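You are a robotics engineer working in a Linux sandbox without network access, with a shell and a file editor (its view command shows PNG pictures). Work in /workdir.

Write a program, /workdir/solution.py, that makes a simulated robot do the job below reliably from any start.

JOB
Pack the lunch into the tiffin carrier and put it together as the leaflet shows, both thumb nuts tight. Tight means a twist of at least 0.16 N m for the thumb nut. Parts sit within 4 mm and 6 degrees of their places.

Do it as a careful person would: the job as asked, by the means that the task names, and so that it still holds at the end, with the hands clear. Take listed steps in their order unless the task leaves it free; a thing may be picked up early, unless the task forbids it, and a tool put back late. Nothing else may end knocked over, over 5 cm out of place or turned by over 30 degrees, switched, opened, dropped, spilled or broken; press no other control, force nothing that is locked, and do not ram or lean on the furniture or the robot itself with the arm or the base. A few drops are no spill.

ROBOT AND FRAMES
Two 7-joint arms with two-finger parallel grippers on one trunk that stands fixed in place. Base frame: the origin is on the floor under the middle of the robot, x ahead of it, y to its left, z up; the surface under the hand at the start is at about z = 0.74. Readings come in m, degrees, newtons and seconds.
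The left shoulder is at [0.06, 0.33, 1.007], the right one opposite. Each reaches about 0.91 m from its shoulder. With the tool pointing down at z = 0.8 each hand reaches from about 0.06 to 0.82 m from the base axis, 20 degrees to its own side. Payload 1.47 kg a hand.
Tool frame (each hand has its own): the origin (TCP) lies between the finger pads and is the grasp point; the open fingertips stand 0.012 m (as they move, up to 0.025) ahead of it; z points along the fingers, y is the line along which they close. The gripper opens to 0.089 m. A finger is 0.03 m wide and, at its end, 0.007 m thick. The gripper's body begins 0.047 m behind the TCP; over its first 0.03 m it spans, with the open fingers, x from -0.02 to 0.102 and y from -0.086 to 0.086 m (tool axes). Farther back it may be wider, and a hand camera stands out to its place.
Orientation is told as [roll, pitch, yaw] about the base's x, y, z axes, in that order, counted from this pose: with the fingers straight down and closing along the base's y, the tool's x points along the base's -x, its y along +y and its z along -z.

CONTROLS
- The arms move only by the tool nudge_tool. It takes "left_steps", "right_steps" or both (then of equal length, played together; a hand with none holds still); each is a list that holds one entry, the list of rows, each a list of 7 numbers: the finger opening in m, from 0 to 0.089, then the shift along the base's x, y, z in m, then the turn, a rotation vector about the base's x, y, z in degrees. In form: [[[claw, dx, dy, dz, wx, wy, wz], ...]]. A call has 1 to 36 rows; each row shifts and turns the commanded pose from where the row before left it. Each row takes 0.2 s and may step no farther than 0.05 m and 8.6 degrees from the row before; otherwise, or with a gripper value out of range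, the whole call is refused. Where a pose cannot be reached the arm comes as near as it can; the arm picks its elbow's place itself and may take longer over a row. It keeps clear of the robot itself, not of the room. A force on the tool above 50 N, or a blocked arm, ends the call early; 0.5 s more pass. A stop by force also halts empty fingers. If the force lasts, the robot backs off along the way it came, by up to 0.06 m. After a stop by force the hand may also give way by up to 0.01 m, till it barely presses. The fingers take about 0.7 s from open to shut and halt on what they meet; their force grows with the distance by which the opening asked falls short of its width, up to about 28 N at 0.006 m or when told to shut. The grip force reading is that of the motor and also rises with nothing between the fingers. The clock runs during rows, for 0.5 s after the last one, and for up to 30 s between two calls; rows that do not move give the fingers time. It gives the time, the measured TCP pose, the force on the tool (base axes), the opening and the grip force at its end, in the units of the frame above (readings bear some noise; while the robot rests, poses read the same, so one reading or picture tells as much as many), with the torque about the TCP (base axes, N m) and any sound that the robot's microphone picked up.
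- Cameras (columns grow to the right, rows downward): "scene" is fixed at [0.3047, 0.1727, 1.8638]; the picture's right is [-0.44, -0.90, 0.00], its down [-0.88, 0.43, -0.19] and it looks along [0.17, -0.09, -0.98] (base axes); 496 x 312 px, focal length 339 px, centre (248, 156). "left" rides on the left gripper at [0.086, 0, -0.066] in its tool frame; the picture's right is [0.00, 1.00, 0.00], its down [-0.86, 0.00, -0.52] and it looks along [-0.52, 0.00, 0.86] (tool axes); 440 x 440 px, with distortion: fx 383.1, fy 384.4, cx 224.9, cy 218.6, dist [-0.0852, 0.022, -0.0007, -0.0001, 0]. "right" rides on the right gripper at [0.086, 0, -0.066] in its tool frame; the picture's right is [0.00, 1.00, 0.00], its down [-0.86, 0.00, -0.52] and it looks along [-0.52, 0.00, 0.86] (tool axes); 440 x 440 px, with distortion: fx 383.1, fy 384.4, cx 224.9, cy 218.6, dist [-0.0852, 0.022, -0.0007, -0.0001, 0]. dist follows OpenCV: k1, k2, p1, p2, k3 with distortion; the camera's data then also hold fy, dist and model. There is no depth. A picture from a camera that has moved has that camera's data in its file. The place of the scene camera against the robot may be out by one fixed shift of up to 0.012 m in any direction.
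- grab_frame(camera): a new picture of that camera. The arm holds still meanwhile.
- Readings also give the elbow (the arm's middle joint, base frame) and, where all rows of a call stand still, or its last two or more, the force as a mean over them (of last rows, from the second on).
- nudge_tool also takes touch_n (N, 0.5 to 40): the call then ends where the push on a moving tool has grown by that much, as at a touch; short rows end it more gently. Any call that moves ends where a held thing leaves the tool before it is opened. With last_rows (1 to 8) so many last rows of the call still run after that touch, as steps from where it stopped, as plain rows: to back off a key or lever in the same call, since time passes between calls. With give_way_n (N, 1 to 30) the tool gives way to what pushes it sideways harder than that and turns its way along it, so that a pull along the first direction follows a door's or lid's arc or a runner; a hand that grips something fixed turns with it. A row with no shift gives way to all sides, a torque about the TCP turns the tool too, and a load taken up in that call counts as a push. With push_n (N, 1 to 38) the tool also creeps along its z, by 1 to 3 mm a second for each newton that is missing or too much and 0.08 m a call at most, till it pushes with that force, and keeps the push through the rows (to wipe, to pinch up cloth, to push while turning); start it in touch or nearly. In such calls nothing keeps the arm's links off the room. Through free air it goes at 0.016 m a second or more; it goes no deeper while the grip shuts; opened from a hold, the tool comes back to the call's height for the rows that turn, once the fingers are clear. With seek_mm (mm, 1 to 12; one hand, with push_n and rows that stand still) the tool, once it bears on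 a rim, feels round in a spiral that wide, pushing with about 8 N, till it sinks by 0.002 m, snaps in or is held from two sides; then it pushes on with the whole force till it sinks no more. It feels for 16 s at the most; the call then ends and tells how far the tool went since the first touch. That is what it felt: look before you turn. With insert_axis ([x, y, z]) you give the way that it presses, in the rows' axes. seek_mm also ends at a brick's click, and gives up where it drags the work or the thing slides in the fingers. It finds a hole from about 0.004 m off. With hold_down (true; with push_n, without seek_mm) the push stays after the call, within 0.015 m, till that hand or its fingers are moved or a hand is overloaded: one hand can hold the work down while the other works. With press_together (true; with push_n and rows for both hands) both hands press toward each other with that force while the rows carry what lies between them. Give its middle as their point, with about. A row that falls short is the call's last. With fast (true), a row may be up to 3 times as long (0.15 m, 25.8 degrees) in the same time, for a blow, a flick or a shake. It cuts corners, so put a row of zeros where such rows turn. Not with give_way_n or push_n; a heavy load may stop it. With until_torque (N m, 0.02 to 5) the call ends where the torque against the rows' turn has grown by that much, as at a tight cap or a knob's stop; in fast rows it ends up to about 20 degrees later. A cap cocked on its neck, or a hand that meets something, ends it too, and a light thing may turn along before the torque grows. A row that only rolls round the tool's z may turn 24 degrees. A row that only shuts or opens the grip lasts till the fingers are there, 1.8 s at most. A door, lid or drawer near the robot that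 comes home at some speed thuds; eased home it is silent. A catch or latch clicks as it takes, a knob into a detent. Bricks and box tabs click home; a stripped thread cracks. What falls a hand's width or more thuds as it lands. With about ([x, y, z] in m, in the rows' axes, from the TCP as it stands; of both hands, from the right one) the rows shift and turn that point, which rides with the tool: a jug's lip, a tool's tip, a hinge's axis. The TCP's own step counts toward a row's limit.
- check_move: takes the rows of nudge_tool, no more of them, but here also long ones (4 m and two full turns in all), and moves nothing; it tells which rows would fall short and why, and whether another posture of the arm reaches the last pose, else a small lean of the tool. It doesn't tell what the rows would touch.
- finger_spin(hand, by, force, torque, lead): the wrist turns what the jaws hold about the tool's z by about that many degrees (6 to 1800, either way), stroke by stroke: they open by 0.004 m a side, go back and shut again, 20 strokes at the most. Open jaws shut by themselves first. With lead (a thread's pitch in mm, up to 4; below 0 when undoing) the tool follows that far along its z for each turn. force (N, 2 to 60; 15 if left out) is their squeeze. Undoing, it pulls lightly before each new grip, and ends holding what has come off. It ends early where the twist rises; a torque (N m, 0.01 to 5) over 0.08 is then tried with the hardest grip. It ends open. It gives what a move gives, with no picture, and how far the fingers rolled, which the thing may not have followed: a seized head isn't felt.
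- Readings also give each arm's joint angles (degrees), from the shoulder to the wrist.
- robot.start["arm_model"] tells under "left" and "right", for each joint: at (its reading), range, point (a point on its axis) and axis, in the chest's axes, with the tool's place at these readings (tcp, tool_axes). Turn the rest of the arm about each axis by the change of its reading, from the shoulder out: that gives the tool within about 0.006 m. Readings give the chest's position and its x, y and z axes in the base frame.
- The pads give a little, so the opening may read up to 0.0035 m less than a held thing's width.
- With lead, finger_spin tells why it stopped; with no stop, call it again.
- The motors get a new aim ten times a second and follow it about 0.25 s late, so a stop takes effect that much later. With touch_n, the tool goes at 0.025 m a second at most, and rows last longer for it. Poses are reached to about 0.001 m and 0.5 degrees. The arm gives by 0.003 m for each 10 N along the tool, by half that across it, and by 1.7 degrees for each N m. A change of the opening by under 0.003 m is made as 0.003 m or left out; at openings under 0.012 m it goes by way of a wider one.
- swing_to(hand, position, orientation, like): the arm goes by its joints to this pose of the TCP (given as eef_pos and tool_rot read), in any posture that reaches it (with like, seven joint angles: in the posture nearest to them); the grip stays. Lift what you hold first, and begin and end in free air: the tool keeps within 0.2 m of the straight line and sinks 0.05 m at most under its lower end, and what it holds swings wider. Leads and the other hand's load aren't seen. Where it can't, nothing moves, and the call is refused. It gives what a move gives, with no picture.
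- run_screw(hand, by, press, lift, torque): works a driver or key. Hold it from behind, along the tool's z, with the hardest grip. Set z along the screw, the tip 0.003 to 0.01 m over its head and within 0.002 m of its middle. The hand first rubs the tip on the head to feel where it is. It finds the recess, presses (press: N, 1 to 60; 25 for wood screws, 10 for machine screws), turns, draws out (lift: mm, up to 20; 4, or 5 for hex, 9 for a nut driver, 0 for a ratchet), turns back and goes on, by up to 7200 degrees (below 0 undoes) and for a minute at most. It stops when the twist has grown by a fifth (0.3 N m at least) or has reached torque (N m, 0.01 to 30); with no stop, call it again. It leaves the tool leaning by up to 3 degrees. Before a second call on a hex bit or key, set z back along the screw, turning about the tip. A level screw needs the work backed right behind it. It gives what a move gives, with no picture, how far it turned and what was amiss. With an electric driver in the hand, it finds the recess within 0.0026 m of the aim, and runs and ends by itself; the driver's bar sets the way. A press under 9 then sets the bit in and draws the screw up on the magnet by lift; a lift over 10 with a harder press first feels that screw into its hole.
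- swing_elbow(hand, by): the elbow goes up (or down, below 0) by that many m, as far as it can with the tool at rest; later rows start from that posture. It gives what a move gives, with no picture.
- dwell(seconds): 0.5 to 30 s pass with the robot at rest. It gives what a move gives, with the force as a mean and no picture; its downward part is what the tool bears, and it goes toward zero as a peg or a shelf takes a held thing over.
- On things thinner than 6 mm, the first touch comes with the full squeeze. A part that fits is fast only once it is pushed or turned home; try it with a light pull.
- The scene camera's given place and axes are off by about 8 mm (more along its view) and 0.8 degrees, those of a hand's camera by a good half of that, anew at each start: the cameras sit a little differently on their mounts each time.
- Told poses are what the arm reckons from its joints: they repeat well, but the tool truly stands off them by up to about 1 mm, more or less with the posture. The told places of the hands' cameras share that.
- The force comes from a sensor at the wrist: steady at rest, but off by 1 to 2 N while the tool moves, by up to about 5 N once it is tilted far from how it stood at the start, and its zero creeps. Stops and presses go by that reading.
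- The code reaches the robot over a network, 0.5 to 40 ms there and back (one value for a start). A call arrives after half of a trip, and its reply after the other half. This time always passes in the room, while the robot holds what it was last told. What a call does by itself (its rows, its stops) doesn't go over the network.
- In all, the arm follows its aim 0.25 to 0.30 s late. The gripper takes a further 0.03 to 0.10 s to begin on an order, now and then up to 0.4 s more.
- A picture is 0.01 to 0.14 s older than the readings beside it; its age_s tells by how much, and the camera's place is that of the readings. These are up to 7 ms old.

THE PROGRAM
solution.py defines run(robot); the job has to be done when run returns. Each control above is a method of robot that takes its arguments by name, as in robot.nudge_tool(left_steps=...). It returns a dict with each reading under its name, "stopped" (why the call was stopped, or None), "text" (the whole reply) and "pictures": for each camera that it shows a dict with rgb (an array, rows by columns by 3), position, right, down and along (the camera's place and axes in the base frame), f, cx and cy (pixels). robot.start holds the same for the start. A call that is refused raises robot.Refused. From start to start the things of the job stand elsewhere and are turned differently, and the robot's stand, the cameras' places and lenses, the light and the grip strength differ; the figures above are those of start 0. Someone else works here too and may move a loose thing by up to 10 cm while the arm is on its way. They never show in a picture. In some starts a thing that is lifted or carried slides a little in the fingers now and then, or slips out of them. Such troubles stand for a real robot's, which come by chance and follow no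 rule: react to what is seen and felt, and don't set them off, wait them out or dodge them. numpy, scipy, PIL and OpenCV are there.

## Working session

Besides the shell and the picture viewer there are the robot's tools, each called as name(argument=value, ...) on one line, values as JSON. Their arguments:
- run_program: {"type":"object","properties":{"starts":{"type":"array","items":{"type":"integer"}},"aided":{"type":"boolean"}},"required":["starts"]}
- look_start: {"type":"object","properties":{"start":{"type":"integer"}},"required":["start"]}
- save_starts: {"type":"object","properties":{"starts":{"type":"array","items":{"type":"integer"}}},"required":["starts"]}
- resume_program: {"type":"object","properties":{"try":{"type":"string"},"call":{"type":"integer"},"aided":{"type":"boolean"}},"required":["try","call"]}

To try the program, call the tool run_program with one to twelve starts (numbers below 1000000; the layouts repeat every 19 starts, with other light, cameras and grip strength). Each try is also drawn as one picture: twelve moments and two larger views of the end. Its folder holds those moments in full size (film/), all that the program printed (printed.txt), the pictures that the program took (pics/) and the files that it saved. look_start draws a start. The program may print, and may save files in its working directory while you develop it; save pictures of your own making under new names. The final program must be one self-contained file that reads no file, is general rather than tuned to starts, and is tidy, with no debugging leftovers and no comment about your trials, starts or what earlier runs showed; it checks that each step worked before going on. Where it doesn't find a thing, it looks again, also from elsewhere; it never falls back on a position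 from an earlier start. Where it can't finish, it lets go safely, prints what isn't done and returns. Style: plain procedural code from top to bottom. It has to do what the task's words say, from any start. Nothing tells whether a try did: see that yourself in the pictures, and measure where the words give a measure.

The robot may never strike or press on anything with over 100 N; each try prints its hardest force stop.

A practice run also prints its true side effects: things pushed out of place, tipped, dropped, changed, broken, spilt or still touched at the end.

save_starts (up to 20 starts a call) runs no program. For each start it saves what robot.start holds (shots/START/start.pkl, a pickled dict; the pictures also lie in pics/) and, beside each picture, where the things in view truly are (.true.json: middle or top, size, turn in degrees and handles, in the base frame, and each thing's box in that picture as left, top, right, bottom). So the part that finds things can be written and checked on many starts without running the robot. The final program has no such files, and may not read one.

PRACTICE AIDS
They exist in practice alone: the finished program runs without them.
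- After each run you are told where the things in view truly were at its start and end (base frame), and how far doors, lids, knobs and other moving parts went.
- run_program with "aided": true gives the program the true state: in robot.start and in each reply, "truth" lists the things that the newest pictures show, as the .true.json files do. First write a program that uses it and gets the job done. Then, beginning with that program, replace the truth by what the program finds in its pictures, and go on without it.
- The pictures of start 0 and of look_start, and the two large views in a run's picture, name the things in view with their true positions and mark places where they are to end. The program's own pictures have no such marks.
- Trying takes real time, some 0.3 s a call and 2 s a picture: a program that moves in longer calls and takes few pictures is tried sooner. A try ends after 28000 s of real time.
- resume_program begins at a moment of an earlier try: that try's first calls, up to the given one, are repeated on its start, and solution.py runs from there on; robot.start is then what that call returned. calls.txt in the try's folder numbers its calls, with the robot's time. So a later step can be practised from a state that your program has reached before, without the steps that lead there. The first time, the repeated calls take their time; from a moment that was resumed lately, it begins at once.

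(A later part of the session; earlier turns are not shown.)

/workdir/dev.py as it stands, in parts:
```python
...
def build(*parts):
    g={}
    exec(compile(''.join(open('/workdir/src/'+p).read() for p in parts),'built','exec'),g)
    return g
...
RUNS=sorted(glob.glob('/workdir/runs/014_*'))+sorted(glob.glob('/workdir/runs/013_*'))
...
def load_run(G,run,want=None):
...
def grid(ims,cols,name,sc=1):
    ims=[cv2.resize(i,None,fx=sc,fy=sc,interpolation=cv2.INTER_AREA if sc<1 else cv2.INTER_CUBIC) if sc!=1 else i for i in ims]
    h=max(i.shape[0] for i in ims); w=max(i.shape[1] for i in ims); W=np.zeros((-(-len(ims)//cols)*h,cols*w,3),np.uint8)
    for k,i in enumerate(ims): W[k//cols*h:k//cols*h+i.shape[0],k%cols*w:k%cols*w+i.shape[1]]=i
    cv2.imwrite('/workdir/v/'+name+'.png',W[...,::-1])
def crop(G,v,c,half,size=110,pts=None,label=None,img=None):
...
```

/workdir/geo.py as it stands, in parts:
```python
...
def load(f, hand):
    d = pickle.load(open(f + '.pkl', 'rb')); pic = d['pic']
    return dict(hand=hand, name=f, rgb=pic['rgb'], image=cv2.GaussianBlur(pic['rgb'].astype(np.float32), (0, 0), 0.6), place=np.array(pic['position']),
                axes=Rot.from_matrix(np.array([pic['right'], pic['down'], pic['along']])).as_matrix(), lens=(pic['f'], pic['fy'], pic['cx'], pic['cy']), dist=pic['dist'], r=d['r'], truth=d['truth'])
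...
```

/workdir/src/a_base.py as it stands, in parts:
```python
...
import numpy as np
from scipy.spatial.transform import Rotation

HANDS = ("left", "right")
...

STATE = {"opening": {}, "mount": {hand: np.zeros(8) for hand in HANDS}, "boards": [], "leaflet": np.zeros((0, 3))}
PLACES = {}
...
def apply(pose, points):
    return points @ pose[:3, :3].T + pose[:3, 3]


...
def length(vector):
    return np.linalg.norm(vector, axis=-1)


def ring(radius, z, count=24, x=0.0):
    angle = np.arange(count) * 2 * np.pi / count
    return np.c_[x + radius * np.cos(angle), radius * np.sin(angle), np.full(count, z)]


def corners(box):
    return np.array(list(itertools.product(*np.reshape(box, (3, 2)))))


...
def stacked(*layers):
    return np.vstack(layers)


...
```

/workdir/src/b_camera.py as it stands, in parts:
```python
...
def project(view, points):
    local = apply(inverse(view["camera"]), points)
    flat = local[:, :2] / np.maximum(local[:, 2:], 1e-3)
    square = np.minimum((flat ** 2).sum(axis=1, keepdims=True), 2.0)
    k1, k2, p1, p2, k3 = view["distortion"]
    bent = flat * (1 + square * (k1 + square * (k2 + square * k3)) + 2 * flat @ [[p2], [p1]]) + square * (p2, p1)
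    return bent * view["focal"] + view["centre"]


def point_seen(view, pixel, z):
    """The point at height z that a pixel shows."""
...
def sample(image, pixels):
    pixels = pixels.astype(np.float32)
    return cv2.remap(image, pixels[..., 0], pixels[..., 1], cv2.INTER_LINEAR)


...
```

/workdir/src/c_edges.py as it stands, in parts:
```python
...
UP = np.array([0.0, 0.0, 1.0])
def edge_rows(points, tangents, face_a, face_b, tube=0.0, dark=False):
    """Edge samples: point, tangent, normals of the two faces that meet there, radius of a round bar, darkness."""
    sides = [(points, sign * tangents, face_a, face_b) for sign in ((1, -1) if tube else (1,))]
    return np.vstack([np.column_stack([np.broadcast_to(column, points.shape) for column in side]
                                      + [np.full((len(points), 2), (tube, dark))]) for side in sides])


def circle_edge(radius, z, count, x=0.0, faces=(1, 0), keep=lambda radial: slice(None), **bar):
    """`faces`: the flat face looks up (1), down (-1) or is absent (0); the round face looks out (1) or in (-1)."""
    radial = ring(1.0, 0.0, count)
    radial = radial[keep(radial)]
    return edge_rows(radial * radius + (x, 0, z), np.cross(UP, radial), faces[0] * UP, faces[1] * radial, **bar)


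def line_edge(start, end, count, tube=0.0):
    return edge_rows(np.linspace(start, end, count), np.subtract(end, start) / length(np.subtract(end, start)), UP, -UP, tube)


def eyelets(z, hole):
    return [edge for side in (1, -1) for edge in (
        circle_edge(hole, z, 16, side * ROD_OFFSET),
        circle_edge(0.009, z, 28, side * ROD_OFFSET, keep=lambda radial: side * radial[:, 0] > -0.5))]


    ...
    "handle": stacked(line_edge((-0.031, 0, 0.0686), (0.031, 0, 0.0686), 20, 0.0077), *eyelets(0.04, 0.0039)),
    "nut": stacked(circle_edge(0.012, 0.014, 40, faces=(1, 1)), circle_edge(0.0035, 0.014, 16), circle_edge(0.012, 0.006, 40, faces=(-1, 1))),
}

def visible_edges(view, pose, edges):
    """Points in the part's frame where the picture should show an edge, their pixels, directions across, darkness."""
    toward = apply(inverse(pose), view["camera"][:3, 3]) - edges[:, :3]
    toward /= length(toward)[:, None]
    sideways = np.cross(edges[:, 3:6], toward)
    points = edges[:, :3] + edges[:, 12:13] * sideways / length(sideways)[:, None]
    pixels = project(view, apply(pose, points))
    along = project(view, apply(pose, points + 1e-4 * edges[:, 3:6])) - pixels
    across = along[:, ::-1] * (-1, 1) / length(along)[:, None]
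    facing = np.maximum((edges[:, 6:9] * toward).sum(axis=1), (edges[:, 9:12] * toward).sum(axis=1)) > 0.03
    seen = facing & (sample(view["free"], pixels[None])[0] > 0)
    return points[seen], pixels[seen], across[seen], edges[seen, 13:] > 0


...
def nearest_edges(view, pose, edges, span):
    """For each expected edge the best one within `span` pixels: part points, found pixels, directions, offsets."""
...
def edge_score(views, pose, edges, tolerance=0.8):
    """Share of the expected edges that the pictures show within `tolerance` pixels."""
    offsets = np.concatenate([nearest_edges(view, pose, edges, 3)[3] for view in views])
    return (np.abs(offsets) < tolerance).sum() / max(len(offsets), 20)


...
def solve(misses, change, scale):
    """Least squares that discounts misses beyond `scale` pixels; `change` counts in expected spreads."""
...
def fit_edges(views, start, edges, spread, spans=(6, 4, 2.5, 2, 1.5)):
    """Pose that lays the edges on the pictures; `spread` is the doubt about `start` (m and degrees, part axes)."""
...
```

View /workdir/v/col.png

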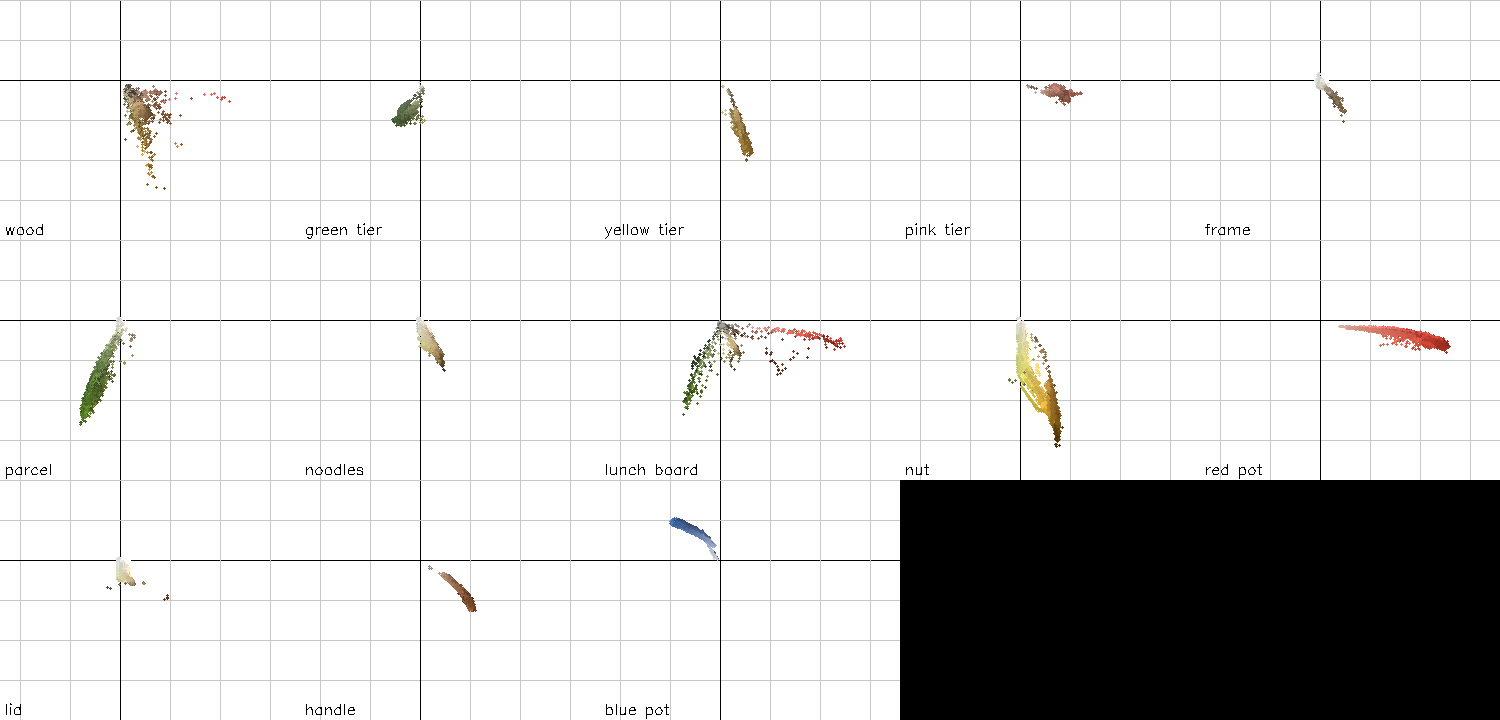

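```bash
cd /workdir && python - <<'E'
import re
s=open('src/c_edges.py').read()
s=s.replace('''def visible_edges(view, pose, edges):
    """Points in the part's frame where the picture should show an edge, their pixels, directions across, darkness."""
''','''def outline_edges(view, pose, solid):
    """Edge samples spread evenly round the outline of a convex solid."""
    order = cv2.convexHull(project(view, apply(pose, solid)).astype(np.float32), clockwise=True, returnPoints=False).ravel()
    loop = solid[np.r_[order, order[0]]]
    run = np.r_[0, np.cumsum(length(np.diff(loop, axis=0)))]
    points = np.transpose([np.interp(np.arange(48) / 48 * run[-1], run, axis) for axis in loop.T])
    tangents = np.roll(points, -1, axis=0) - np.roll(points, 1, axis=0)
    return edge_rows(points, tangents / length(tangents)[:, None], UP, -UP, dark=True)


def visible_edges(view, pose, edges):
    """Points in the part's frame where the picture should show an edge, their pixels, directions across, darkness."""
    if edges.shape[1] == 3:
        edges = outline_edges(view, pose, edges)
''')
open('src/c_edges.py','w').write(s)
s=open('src/a_base.py').read()
s=s.replace('''STATE = {"opening": {}, "mount": {hand: np.zeros(8) for hand in HANDS}, "boards": [], "leaflet": np.zeros((0, 3))}''',
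'''STATE = {"opening": {}, "mount": {hand: np.zeros(8) for hand in HANDS}, "gains": {hand: np.ones(3) for hand in HANDS},
         "boards": [], "leaflet": np.zeros((0, 3))}''')
open('src/a_base.py','w').write(s)
E
cat > src/d_find.py <<'E'


# ---------------------------------------------------------------- finding things

WOOD = np.array([193.0, 160.0, 121.0])
CELL = 0.002
COLOURS = {  # ranges of hue, saturation and brightness
    "wood": (-75, -38, 0.19, 0.5, 60, 400), "grey": (-180, 180, 0, 0.12, 95, 400), "dark": (-180, 180, 0, 9, 0, 105),
    "green": (-140, -95, 0.2, 9, 40, 400), "yellow": (-92, -64, 0.45, 9, 40, 400), "pink": (-30, 5, 0.2, 0.6, 40, 400),
    "leaf": (-130, -92, 0.55, 9, 20, 400), "red": (-22, 15, 0.35, 9, 20, 400), "blue": (95, 155, 0.15, 9, 30, 400),
    "brown": (-50, -28, 0.42, 0.95, 30, 400), "brass": (-100, -62, 0.7, 9, 20, 400)}


def coloured(view, colour):
    """Mask of the pixels of a colour."""
    image = view["image"] * STATE["gains"][view["hand"]] + 4
    red, blue = np.log(image[..., 0] / image[..., 1]), np.log(image[..., 2] / image[..., 1])
    tones = np.dstack([np.degrees(np.arctan2(blue, red)), np.hypot(red, blue), image[..., 1]])
    return cv2.inRange(tones, COLOURS[colour][::2], COLOURS[colour][1::2]) > 0


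def balance_colours(hand, views):
    for _ in range(3):
        wood = np.vstack([view["image"][coloured(view, "wood") & (view["rgb"][..., 0] < 250)] for view in views])
        STATE["gains"][hand] = WOOD / np.median(wood, axis=0)


def disc(radius):
    return cv2.getStructuringElement(cv2.MORPH_ELLIPSE, (2 * int(radius) + 1,) * 2)


def stranded(view, distance):
    """Mask of areas that are full of fine lines."""
    pixel = distance / view["focal"][0]
    grey = cv2.cvtColor(view["image"], cv2.COLOR_RGB2GRAY)
    lines = cv2.morphologyEx(grey, cv2.MORPH_BLACKHAT, disc(0.002 / pixel + 1)) > 0.07 * grey + 2
    closed = cv2.morphologyEx((lines & (grey > 60)).astype(np.uint8), cv2.MORPH_CLOSE, disc(0.005 / pixel))
    return cv2.morphologyEx(closed, cv2.MORPH_OPEN, disc(0.011 / pixel)) > 0
E
cat > t_m.py <<'E'
from dev import *
G=build('a_base.py','b_camera.py','c_edges.py','d_find.py'); globals().update(G)
M=pickle.load(open('mounts.pkl','rb'))
ims=[]
for run in RUNS:
    STATE['mount']=M[run]; V,T=load_run(G,run,['survey','look noodles','hover noodles'])
    for h in HANDS:
        STATE['gains'][h]=np.ones(3); balance_colours(h,[v for v in V if v['hand']==h and v['tag']=='survey'])
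    print(run[-7:],{h:g.round(2) for h,g in STATE['gains'].items()})
    t=[t for t in T if t['name']=='noodles'][0]; c=t['pose'][:3,3]+(0,0,.02)
    vs=[v for v in V if sample(v['free'],project(v,np.array([c]))[None])[0,0]]
    for v in [vs[0]]+vs[-2:]:
        m=stranded(v,length(v['camera'][:3,3]-c)).astype(np.uint8); im=v['rgb'].copy(); im[(m-cv2.erode(m,np.ones((3,3))))>0]=(255,0,255)
        ims.append(crop(G,v,c,.07,130,img=im))
grid(ims,9,'m')
E
python t_m.py
```

```text
_start0 {'left': array([0.93, 0.98, 1.07]), 'right': array([0.97, 1.02, 1.11])}
_start1 {'left': array([0.99, 1.06, 1.18]), 'right': array([1.03, 1.06, 1.12])}
start12 {'left': array([0.94, 0.98, 1.11]), 'right': array([0.96, 1.  , 1.12])}
start15 {'left': array([0.93, 0.99, 1.18]), 'right': array([1.25, 1.16, 1.24])}
start23 {'left': array([0.85, 0.9 , 0.98]), 'right': array([0.96, 1.01, 1.12])}
start25 {'left': array([0.9 , 0.87, 0.88]), 'right': array([0.99, 0.98, 1.02])}
_start3 {'left': array([1.06, 1.06, 1.11]), 'right': array([1.17, 1.15, 1.21])}
_start8 {'left': array([1.04, 0.99, 0.96]), 'right': array([1.23, 1.23, 1.25])}
_start9 {'left': array([0.97, 0.98, 1.01]), 'right': array([1.18, 1.07, 1.04])}
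start11 {'left': array([0.9 , 0.87, 0.9 ]), 'right': array([1.03, 1.03, 1.1 ])}
_start4 {'left': array([0.92, 0.96, 1.03]), 'right': array([1.07, 1.1 , 1.19])}
_start6 {'left': array([0.9 , 0.94, 0.99]), 'right': array([0.94, 0.96, 0.99])}
```

View /workdir/v/m.png

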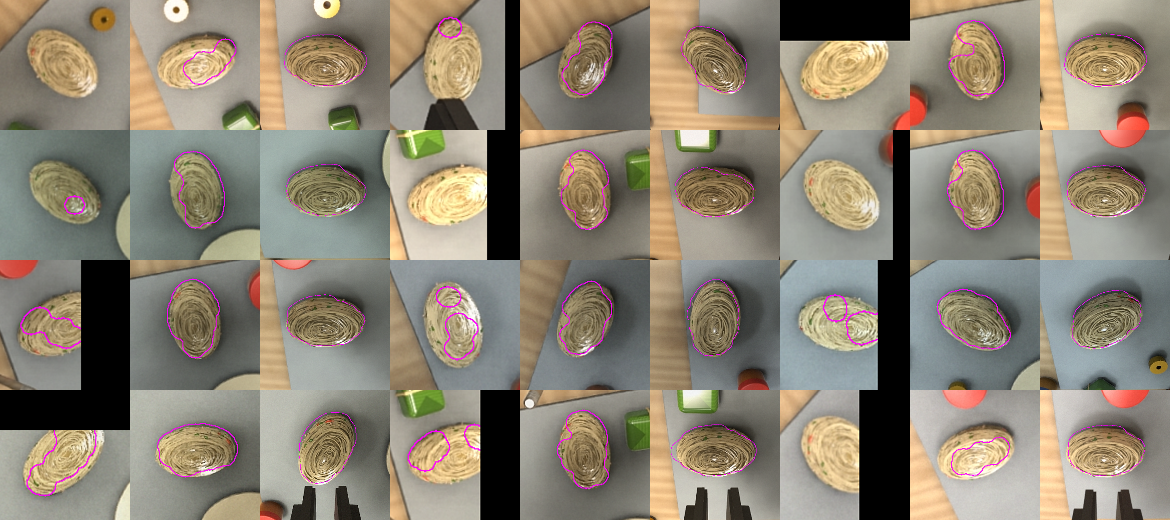

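```bash
cd /workdir && python - <<'E'
s=open('src/d_find.py').read()
i=s.index('def stranded')
s=s[:i]+'''def stranded(view, distance):
    """Mask of areas that are pale and full of fine lines."""
    pixel = distance / view["focal"][0]
    grey = cv2.GaussianBlur(view["image"][..., 1], (0, 0), 0.7)
    lines = cv2.morphologyEx(grey, cv2.MORPH_BLACKHAT, disc(0.002 / pixel + 1)) > 0.08 * distance ** -1 * 0.012 * grey + 2
    closed = cv2.morphologyEx(lines.astype(np.uint8), cv2.MORPH_CLOSE, disc(0.005 / pixel))
    closed &= cv2.morphologyEx(coloured(view, "straw").astype(np.uint8), cv2.MORPH_CLOSE, disc(0.004 / pixel))
    return cv2.morphologyEx(closed, cv2.MORPH_OPEN, disc(0.011 / pixel)) > 0
'''
s=s.replace('0.08 * distance ** -1 * 0.012 * grey + 2','0.005 / distance * grey + 1')
s=s.replace('"brown":','"straw": (-100, -45, 0.1, 0.55, 60, 400), "brown":')
open('src/d_find.py','w').write(s)
s=open('t_m.py').read().replace("    print(run[-7:],{h:g.round(2) for h,g in STATE['gains'].items()})\n","").replace('.07,130','.09,130')
open('t_m.py','w').write(s)
E
python t_m.py
```

```text
(no output)
```

View /workdir/v/m.png

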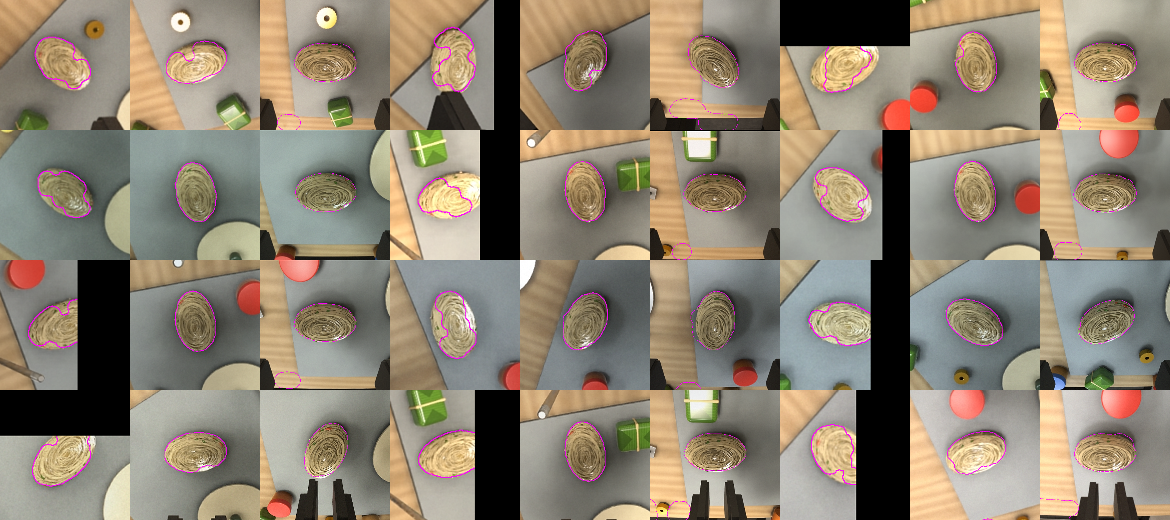

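```bash
cd /workdir && python - <<'E'
s=open('src/d_find.py').read()
i=s.index('def disc')
s=s[:i]+'''def disc(radius):
    return cv2.getStructuringElement(cv2.MORPH_ELLIPSE, (2 * int(radius) + 1,) * 2)


def stranded(view, distance):
    """Mask of areas that are pale and full of fine lines."""
    pixel = distance / view["focal"][0]
    grey = cv2.GaussianBlur(view["image"][..., 1], (0, 0), 0.7)
    lines = cv2.morphologyEx(grey, cv2.MORPH_BLACKHAT, disc(0.002 / pixel + 1)) > 0.0045 / distance * grey + 0.8
    closed = cv2.morphologyEx(lines.astype(np.uint8), cv2.MORPH_CLOSE, disc(0.005 / pixel))
    closed &= cv2.morphologyEx(coloured(view, "straw").astype(np.uint8), cv2.MORPH_CLOSE, disc(0.004 / pixel))
    return cv2.morphologyEx(closed, cv2.MORPH_OPEN, disc(0.011 / pixel)) > 0


def mask_of(view, colour, point):
    """Soft mask of a colour, or of strands at about the distance of a point."""
    mask = stranded(view, length(view["camera"][:3, 3] - point)) if colour == "strands" else coloured(view, colour)
    return cv2.GaussianBlur(mask.astype(np.float32), (0, 0), 1.0)


def ground_grid(low, high):
    return np.dstack(np.meshgrid(np.arange(low[0], high[0], CELL), np.arange(low[1], high[1], CELL), indexing="ij"))


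def edge_directions(image):
    """Per cell a complex number: its size tells how clear an edge is, its angle is twice that of the edge's normal."""
    slope = cv2.Sobel(image, -1, 0, 1) + 1j * cv2.Sobel(image, -1, 1, 0)
    return (slope ** 2).sum(axis=2) / ((np.abs(slope) ** 2).sum(axis=2) + 90 ** 2)


def mosaic(views, feature, grid, z):
    """Mean over the views of a colour, or of the edge directions, as seen on the level z."""
    points = np.c_[grid.reshape(-1, 2), np.full(grid[..., 0].size, z)]
    total, count = 0.0, 0.2
    for view in views:
        pixels = project(view, points).reshape(grid.shape)
        free = sample(view["free"], pixels)
        if feature == "circle":
            total = total + free * edge_directions(sample(view["image"], pixels))
        else:
            total = total + free * sample(mask_of(view, feature, point_seen(view, view["centre"], z)), pixels)
        count = count + free
    return total / count


def tier_marks(colour):
    return [("circle", 0.0506, 0.058, 0.064, 1.0), (colour, 0.035, 0.045, 0.07, 1.5)]


def spot_marks(colour, z, inner, outer, weight=1.0):
    return [(colour, z, 0, inner, weight), (colour, z, outer, outer + 0.012, -1.5)]


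MARKS = {  # what shows from above in a ring round a part's middle: feature, height, inner and outer radius, weight
    "green tier": tier_marks("green"), "yellow tier": tier_marks("yellow"), "pink tier": tier_marks("pink"),
    "frame": [("circle", 0.0, 0.059, 0.063, 1.5), ("dark", 0.025, 0, 0.01, -1.0), ("circle", 0.0506, 0.058, 0.064, -0.5)],
    "lid": [("circle", 0.012, 0.06, 0.064, 1.0), *spot_marks("dark", 0.03, 0.009, 0.018, 0.6)],
    "handle": spot_marks("brown", 0.0736, 0.03, 0.042, 3.0),
    "nut": [("circle", 0.013, 0.01, 0.014, 0.8), ("circle", 0.013, 0.002, 0.005, 0.5), *spot_marks("brass", 0.01, 0.011, 0.024, 0.6)],
    "parcel": spot_marks("leaf", 0.02, 0.024, 0.04), "noodles": spot_marks("strands", 0.025, 0.028, 0.052),
    "red pot": spot_marks("red", 0.028, 0.019, 0.032), "blue pot": spot_marks("blue", 0.028, 0.019, 0.032)}


def sort_of(name):
    return name.rstrip(" 12")


def likely_spots(name, views, grid, floor):
    """The places on a level that look most like a part from above, best first, as (x, y, likeness)."""
    offsets = CELL * (np.arange(-36, 37)[:, None] + 1j * np.arange(-36, 37))
    likeness = 0.0
    for feature, z, inner, outer, weight in MARKS[sort_of(name)]:
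        kernel = (np.abs(offsets) >= inner) & (np.abs(offsets) <= outer)
        kernel = kernel / kernel.sum() * (np.exp(-2j * np.angle(offsets)) if feature == "circle" else 1)
        likeness = likeness + weight * fftconvolve(mosaic(views, feature, grid, floor + z), kernel, "same").real
    peaks = (likeness == cv2.dilate(likeness, np.ones((15, 15)))) & (likeness > 0.15)
    spots = np.c_[grid[peaks], likeness[peaks]]
    return spots[np.argsort(-spots[:, 2])]
'''
open('src/d_find.py','w').write(s)
s=open('src/a_base.py').read().replace("from scipy.spatial","from scipy.signal import fftconvolve\nfrom scipy.spatial")
open('src/a_base.py','w').write(s)
E
cat > t_d.py <<'E'
from dev import *
G=build('a_base.py','b_camera.py','c_edges.py','d_find.py'); globals().update(G)
M=pickle.load(open('mounts.pkl','rb'))
g=ground_grid((0.2,-0.56),(0.95,0.75)); R={}
for run in RUNS[int(sys.argv[1])::2]:
    STATE['mount']=M[run]; V,T=load_run(G,run,['survey']); t0=time.time()
    for h in HANDS:
        STATE['gains'][h]=np.ones(3); balance_colours(h,[v for v in V if v['hand']==h and v['tag']=='survey'])
    for n in MARKS:
        sp=likely_spots(n,V,g,0.745); ts=[t for t in T if t['name']==n]; good=np.zeros(len(sp),bool); out=''
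        for t in ts:
            d=length(sp[:,:2]-t['centre'][:2]); k=np.flatnonzero(d<0.02); good[k]=True
            out+='%.2f/%-2d '%(sp[k[0],2],d[k[0]]*1000) if len(k) else 'MISS    '
        b=sp[~good]; R.setdefault(n,[]).append(out+('(%.2f)'%b[0,2] if len(b) else '( -  )'))
    print(run[-7:],'%.0f'%(time.time()-t0),end='; ')
print()
for n in R: print('%-11s'%n,' | '.join(R[n]))
E
export OMP_NUM_THREADS=1; python t_d.py 0 > o0 & python t_d.py 1 > o1; wait; cat o0 o1
```

```text
_start0 8; start12 8; start23 8; _start3 8; _start9 8; _start4 9; 
green tier  1.40/3  (0.78) | 1.44/3  (0.83) | 1.29/3  (0.87) | 1.36/3  (0.79) | 1.32/0  (0.85) | 1.09/1  (0.82)
yellow tier 1.02/1  (0.72) | 1.11/2  (0.70) | 1.01/2  (0.71) | 1.27/1  (0.73) | 1.01/1  (0.70) | 0.85/0  (0.71)
pink tier   1.25/1  (0.70) | 1.18/2  (0.72) | 1.16/0  (0.74) | 1.27/1  (0.69) | 1.19/1  (0.74) | 1.14/1  (0.68)
frame       1.03/0  (0.60) | 1.03/1  (0.59) | 0.99/0  (0.59) | 1.04/0  (0.52) | 0.98/1  (0.52) | 0.96/0  (0.58)
lid         1.09/0  (0.64) | 1.03/1  (0.60) | 1.23/0  (0.58) | 1.10/1  (0.57) | 1.23/0  (0.57) | 1.13/0  (0.56)
handle      0.71/2  ( -  ) | 0.67/3  (0.18) | 0.68/3  (0.21) | 0.71/3  (0.17) | 0.63/3  (0.31) | 0.69/3  (0.17)
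nut         1.23/1  1.04/1  (0.52) | 1.18/0  1.28/1  (0.51) | 1.34/2  0.97/1  (0.47) | 1.18/3  1.24/1  (0.47) | 1.13/2  1.37/2  (0.53) | 1.28/2  1.01/0  (0.48)
parcel      0.64/1  0.58/0  ( -  ) | 0.69/1  0.39/5  ( -  ) | 0.56/2  0.36/6  ( -  ) | 0.73/2  0.35/11 ( -  ) | 0.58/2  0.77/0  ( -  ) | 0.51/2  0.48/4  ( -  )
noodles     0.84/3  ( -  ) | 0.84/3  ( -  ) | 0.81/3  ( -  ) | 0.89/3  ( -  ) | 0.93/2  ( -  ) | 0.89/2  (0.16)
red pot     0.93/1  (0.29) | 0.84/2  (0.26) | 0.26/10 (0.16) | 0.96/0  (0.20) | 0.88/5  (0.24) | 0.24/10 (0.25)
blue pot    0.82/2  (0.20) | 0.93/1  (0.15) | 0.91/1  (0.27) | 0.90/3  (0.29) | 0.94/2  (0.26) | 0.83/2  (0.29)
_start1 8; start15 8; start25 8; _start8 8; start11 8; _start6 8; 
green tier  1.32/2  (0.83) | 1.44/2  (0.82) | 1.37/2  (0.86) | 1.44/2  (0.87) | 1.34/1  (0.93) | 1.20/2  (0.80)
yellow tier 0.95/1  (0.69) | 1.32/4  (0.69) | 1.04/0  (0.74) | 1.18/2  (0.70) | 1.04/2  (0.77) | 0.87/1  (0.70)
pink tier   1.16/0  (0.71) | 1.15/2  (0.74) | 1.19/2  (0.73) | 1.12/2  (0.74) | 1.21/3  (0.76) | 1.17/2  (0.70)
frame       0.95/1  (0.49) | 0.95/0  (0.59) | 0.96/1  (0.58) | 0.93/1  (0.46) | 1.01/0  (0.66) | 0.91/1  (0.60)
lid         1.33/0  (0.55) | 1.10/0  (0.60) | 1.22/0  (0.59) | 1.06/0  (0.51) | 1.25/0  (0.56) | 1.13/0  (0.58)
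handle      0.69/3  (0.15) | 0.70/3  (0.19) | 0.67/3  ( -  ) | 0.76/3  ( -  ) | 0.69/3  (0.17) | 0.54/3  ( -  )
nut         1.07/0  1.19/3  (0.70) | 0.92/0  1.13/1  (0.51) | 1.05/0  0.72/3  (0.49) | 1.35/1  1.26/2  (0.51) | 1.38/0  1.10/0  (0.76) | 1.09/0  0.68/1  (0.55)
parcel      0.59/1  0.68/1  ( -  ) | 0.60/1  0.61/3  ( -  ) | 0.71/1  0.41/6  ( -  ) | 0.44/5  0.78/2  ( -  ) | 0.58/4  0.73/2  ( -  ) | 0.64/2  0.38/5  ( -  )
noodles     0.86/2  ( -  ) | 0.88/3  (0.29) | 0.92/2  (0.28) | 0.79/1  (0.21) | 0.83/3  ( -  ) | 0.75/2  ( -  )
red pot     0.94/2  (0.22) | 0.89/2  (0.24) | 0.93/1  (0.26) | 0.95/0  (0.21) | 0.81/1  (0.28) | 0.87/0  (0.27)
blue pot    0.93/1  (0.31) | 0.92/2  (0.24) | 0.90/1  (0.27) | 0.92/1  (0.26) | 0.93/2  (0.26) | 0.86/3  (0.28)
```

```bash
cd /workdir && cat > t_c.py <<'E'
from dev import *
G=build('a_base.py','b_camera.py','c_edges.py','d_find.py'); globals().update(G)
M=pickle.load(open('mounts.pkl','rb'))
ims=[]
for s,n,test,half in (('23','red pot',lambda t:1,.04),('4','red pot',lambda t:1,.04),('25','nut',lambda t:t['tilt']>30,.025),('6','nut',lambda t:t['tilt']>30,.025),('0','blue pot',lambda t:1,.04),('12','parcel',lambda t:t['tilt']>5,.045),('3','parcel',lambda t:t['tilt']<5,.045),('8','nut',lambda t:1,.025)):
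    run=[r for r in RUNS if r.endswith('start'+s)][0]
    STATE['mount']=M[run]; V,T=load_run(G,run,['survey','look '+n,'hover '+n])
    t=[t for t in T if t['name']==n and test(t)][0]; c=np.array(t['centre']); print(n,t['centre'],t['size'],t['tilt'],t['yaw'])
    vs=[v for v in V if sample(v['free'],project(v,np.array([c]))[None])[0,0]]
    for v in (vs[:2]+vs[-3:]): ims.append(crop(G,v,c,half,140,label=v['tag'][:5]))
grid(ims,10,'m')
E
python t_c.py
```

```text
red pot [0.462, -0.209, 0.76] [0.042, 0.042, 0.031] 82 -87.0
red pot [0.462, -0.209, 0.76] [0.042, 0.042, 0.031] 82 -87.0
nut [0.477, -0.349, 0.752] [0.024, 0.024, 0.014] 90 88.0
nut [0.477, -0.349, 0.752] [0.024, 0.024, 0.014] 90 88.0
blue pot [0.39, -0.391, 0.76] [0.042, 0.042, 0.031] 19 72.0
parcel [0.42, -0.143, 0.76] [0.038, 0.052, 0.028] 13 94.0
parcel [0.267, 0.111, 0.754] [0.038, 0.052, 0.028] 0 126.0
nut [0.349, 0.197, 0.747] [0.024, 0.024, 0.014] 0 -176.0
```

View /workdir/v/m.png

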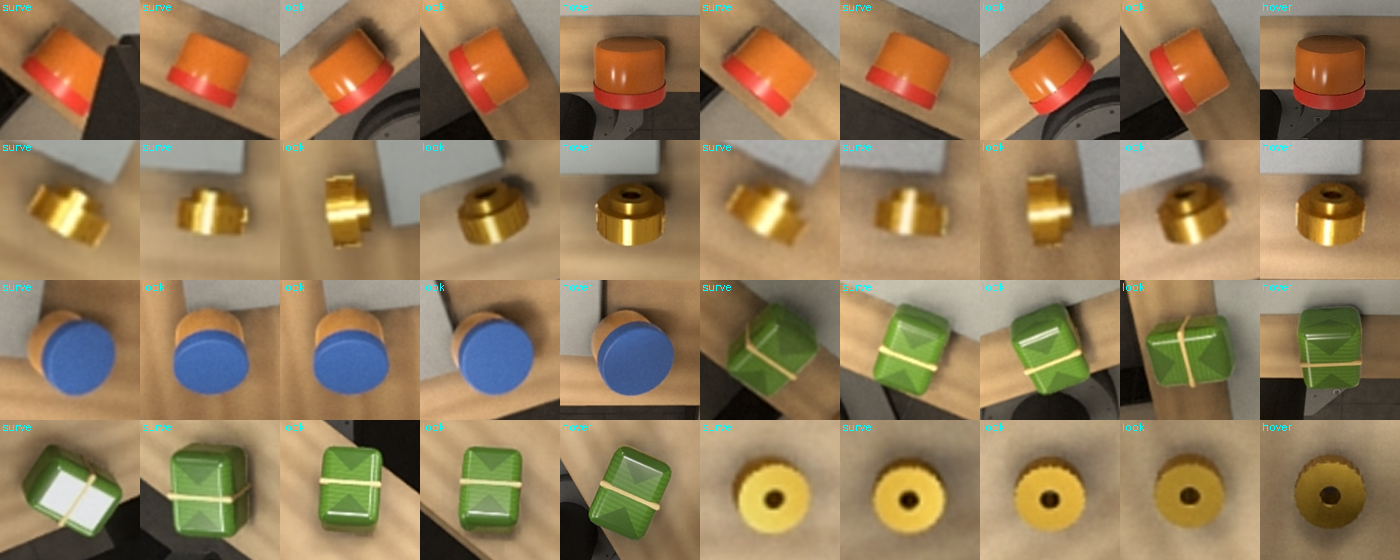

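```bash
cd /workdir && python - <<'E'
s=open('src/c_edges.py').read()
s=s.replace('''def line_edge(start, end, count, tube=0.0):
    return edge_rows(np.linspace(start, end, count), np.subtract(end, start) / length(np.subtract(end, start)), UP, -UP, tube)
''','''def line_edge(start, end, count, tube=0.0):
    """A straight edge, or with `tube` both sides of a round bar."""
    tangent = np.subtract(end, start) / length(np.subtract(end, start))
    return edge_rows(np.linspace(start, end, count), tangent, 0 * UP, 0 * UP, tube)


def cylinder_edges(radius, bottom, top, count):
    return stacked(circle_edge(radius, top, count, faces=(1, 1)), circle_edge(radius, bottom, count, faces=(-1, 1)))
''')
s=s.replace("UP, -UP, dark=True)","0 * UP, 0 * UP, dark=True)")
s=s.replace('''    facing = np.maximum((edges[:, 6:9] * toward).sum(axis=1), (edges[:, 9:12] * toward).sum(axis=1)) > 0.03
''','''    faces = edges[:, 6:12].reshape(-1, 2, 3)
    facing = ((faces * toward[:, None]).sum(axis=2).max(axis=1) > 0.03) | ~faces.any(axis=(1, 2))
''')
i=s.index('    "nut": stacked(circle_edge'); j=s.index('}',i)
s=s[:i]+'''    "nut": stacked(cylinder_edges(0.012, 0.0045, 0.014, 40), circle_edge(0.0035, 0.014, 16),
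                   circle_edge(0.007, 0.0, 24, faces=(-1, 0)), circle_edge(0.0035, 0.0, 16, faces=(-1, 0))),
    "pot": stacked(cylinder_edges(0.021, 0.023, 0.031, 48), circle_edge(0.019, 0.0, 32, faces=(-1, 0))),
    "parcel": stacked(*[ring(0.006, z, 12) * (size, size, 1) + corner for z, size in ((0.0, 0.3), (0.005, 1), (0.022, 1), (0.027, 0.3))
                        for corner in corners([-0.013, 0.013, -0.02, 0.02, 0, 0])[::2]]),
    "noodles": stacked(*[ring(radius, z) + ring(0.0175, 0) * (1, 0, 0) for radius, z in ((0.024, 0.0), (0.0265, 0.008), (0.024, 0.017), (0.015, 0.026))]),
'''+s[j:]
open('src/c_edges.py','w').write(s)
E
cat > t_shape.py <<'E'
from dev import *
from scipy.optimize import minimize
G=build('a_base.py','b_camera.py','c_edges.py','d_find.py'); globals().update(G)
M=pickle.load(open('mounts.pkl','rb'))
kind=sys.argv[1]
def tint(v,c,p): return {**v,'image':np.repeat(200*(1-mask_of(v,c,p))[...,None],3,2)}
D=[]
for run in RUNS:
    STATE['mount']=M[run]; V,T=load_run(G,run,['survey','look','hover'])
    for h in HANDS:
        STATE['gains'][h]=np.ones(3); balance_colours(h,[v for v in V if v['hand']==h and v['tag']=='survey'])
    for t in T:
        if kind in t['name'] and t['tilt']<2:
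            c=np.array(t['centre']); vs=[v for v in V if kind in v['tag'] and length(project(v,c[None])[0]-(225,180))<130]
            if kind in('parcel','noodles'): vs=[tint(v,'leaf' if kind=='parcel' else 'strands',c) for v in vs]
            P=t['pose'].copy(); P[2,3]=round(P[2,3],2)
            if len(vs)>1: D.append([P,[{k:v[k] for k in('camera','free','image','distortion','focal','centre')} for v in vs],run[-7:]])
models={
'parcel':(lambda p:stacked(*[ring(p[0], z, 12) * (size, size, 1) + corner for z, size in ((0.0, 0.3), (p[1], 1), (p[2], 1), (p[3], 0.3)) for corner in corners([-p[4]+p[0],p[4]-p[0],-p[5]+p[0],p[5]-p[0],0,0])[::2]]),[.006,.005,.022,.027,.019,.026]),
'noodles':(lambda p:stacked(*[ring(r, z)*(p[0]/.0265,1,1) for r, z in ((p[1], 0.0), (p[2], 0.008), (p[3], 0.017), (p[4], 0.026))]),[.044,.024,.0265,.024,.015]),
'pot':(lambda p:stacked(circle_edge(p[0],p[1],48,faces=(1,1)),circle_edge(p[2],p[3],48,faces=(-1,1))),[.021,.031,.021,.023]),
'nut':(lambda p:stacked(circle_edge(p[0],p[1],40,faces=(1,1)),circle_edge(p[2],p[3],40,faces=(-1,1)),circle_edge(p[4],p[1],16)),[.012,.014,.012,.005,.0035]),
'handle':(lambda p:stacked(line_edge((-0.031, 0, p[0]), (0.031, 0, p[0]), 20, p[1]), *eyelets(p[2], p[3])),[.0686,.0077,.04,.0039])}
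f,p=models[kind]; p=np.array(p)
def res(p,span):
    E=f(p); return np.concatenate([nearest_edges(v,P,E,span)[3]*length(v['camera'][:3,3]-P[:3,3])/384 for P,vs,_ in D for v in vs])
for it in range(4):
    for d in D: d[0]=fit_edges(d[1],d[0],f(p),np.array([.003,.003,0,0,0,3]),(4,3,2))
    r=res(p,4); J=np.transpose([(res(p+2e-4*e,4)-res(p-2e-4*e,4))/4e-4 for e in np.eye(len(p))])
    ok=np.isfinite(r)&np.isfinite(J).all(1)&(np.abs(np.nan_to_num(J))<2.5).all(1); w=1/(1+(r[ok]/.0006)**2); A=J[ok].T*w
    p=p-np.linalg.solve(A@J[ok]+20*np.eye(len(p)),A@r[ok]); 
print(kind,len(D),(p*1000).round(2),'mad %.2f'%(1000*np.nanmedian(np.abs(r))),np.round([edge_score(vs,P,f(p),1.0) for P,vs,_ in D],2))
E
export OMP_NUM_THREADS=1; (for k in parcel pot handle; do python t_shape.py $k; done > o0 2>&1) & (for k in noodles nut; do python t_shape.py $k; done > o1 2>&1); wait; cat o0 o1
```

```text
parcel 19 [ 6.18  6.38 23.02 27.   18.06 24.97] mad 0.40 [0.47 0.45 0.69 0.5  0.65 0.65 0.75 0.6  0.55 0.7  0.62 0.44 0.66 0.64
 0.65 0.64 0.73 0.61 0.43]
Traceback (most recent call last):
  File "/workdir/t_shape.py", line 29, in <module>
    r=res(p,4); J=np.transpose([(res(p+2e-4*e,4)-res(p-2e-4*e,4))/4e-4 for e in np.eye(len(p))])
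                                 ~~~~~~~~~~~~~~~^~~~~~~~~~~~~~~~
ValueError: operands could not be broadcast together with shapes (4071,) (4076,) 
handle 12 [68.11  7.74 39.71  3.75] mad 0.21 [0.98 0.86 0.92 0.95 0.94 0.94 0.98 0.97 0.99 0.98 0.97 0.98]
noodles 12 [43.82 24.13 26.68 25.23 15.  ] mad 0.73 [0.29 0.29 0.38 0.42 0.42 0.36 0.35 0.32 0.4  0.38 0.44 0.35]
Traceback (most recent call last):
  File "/workdir/t_shape.py", line 29, in <module>
    r=res(p,4); J=np.transpose([(res(p+2e-4*e,4)-res(p-2e-4*e,4))/4e-4 for e in np.eye(len(p))])
                                 ~~~~~~~~~~~~~~~^~~~~~~~~~~~~~~~
ValueError: operands could not be broadcast together with shapes (4988,) (4993,) 
```

```bash
cd /workdir && python - <<'E'
s=open('t_shape.py').read()
i=s.index('for it in range(4)')
s=s[:i]+'''def cost(p): return np.mean(np.minimum(np.nan_to_num(np.abs(res(p,3)),nan=1),.0008))
for it in range(2):
    for d in D: d[0]=fit_edges(d[1],d[0],f(p),np.array([.003,.003,0,0,0,3]),(4,3,2))
    for k in range(len(p)):
        p=min([p+np.eye(len(p))[k]*e for e in (-.001,-.0005,-.0002,0,.0002,.0005,.001)],key=cost)
print(kind,len(D),(p*1000).round(2),cost(p),np.round([edge_score(vs,P,f(p),1.0) for P,vs,_ in D],2))
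ims=[]
for P,vs,_ in D[::3][:4]:
    for v in vs[-3:]: ims.append(crop(G,v|{'rgb':np.clip(v['image'],0,255).astype(np.uint8)},P[:3,3]+(0,0,.012),{'nut':.02,'pot':.035}.get(kind,.055),124,apply(P,visible_edges(v,P,f(p))[0])))
grid(ims,12,'m_'+kind)
'''
open('t_shape.py','w').write(s)
E
export OMP_NUM_THREADS=1; (for k in parcel pot; do python t_shape.py $k; done > o0 2>&1) & (for k in noodles nut; do python t_shape.py $k; done > o1 2>&1); wait; cat o0 o1; python -c "
import cv2,numpy as np
cv2.imwrite('v/m.png',np.vstack([cv2.imread('v/m_%s.png'%k) for k in('parcel','pot','noodles','nut')]))"
```

```text
parcel 19 [ 8.   7.  21.8 25.  18.6 25.8] 0.0005868256923063521 [0.34 0.32 0.6  0.38 0.38 0.35 0.67 0.45 0.34 0.64 0.62 0.32 0.39 0.5
 0.44 0.38 0.75 0.43 0.27]
pot 19 [20.5 31.  20.8 22.5] 0.0002905600664755102 [0.88 0.9  0.85 0.89 0.92 0.86 0.91 0.94 0.87 0.94 0.86 0.96 0.88 0.94
 0.91 0.86 0.95 0.86 0.87]
noodles 12 [44.  24.4 26.5 26.  13. ] 0.000599204332799302 [0.3  0.37 0.45 0.47 0.38 0.42 0.42 0.34 0.46 0.47 0.46 0.39]
nut 22 [12.2 13.8 12.2  4.5  3.3] 0.00028054570287890215 [0.9  0.88 0.89 0.62 0.93 0.74 0.95 0.89 0.91 0.92 0.91 0.93 0.9  0.97
 0.92 0.95 0.95 0.93 0.95 0.93 0.91 0.91]
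```

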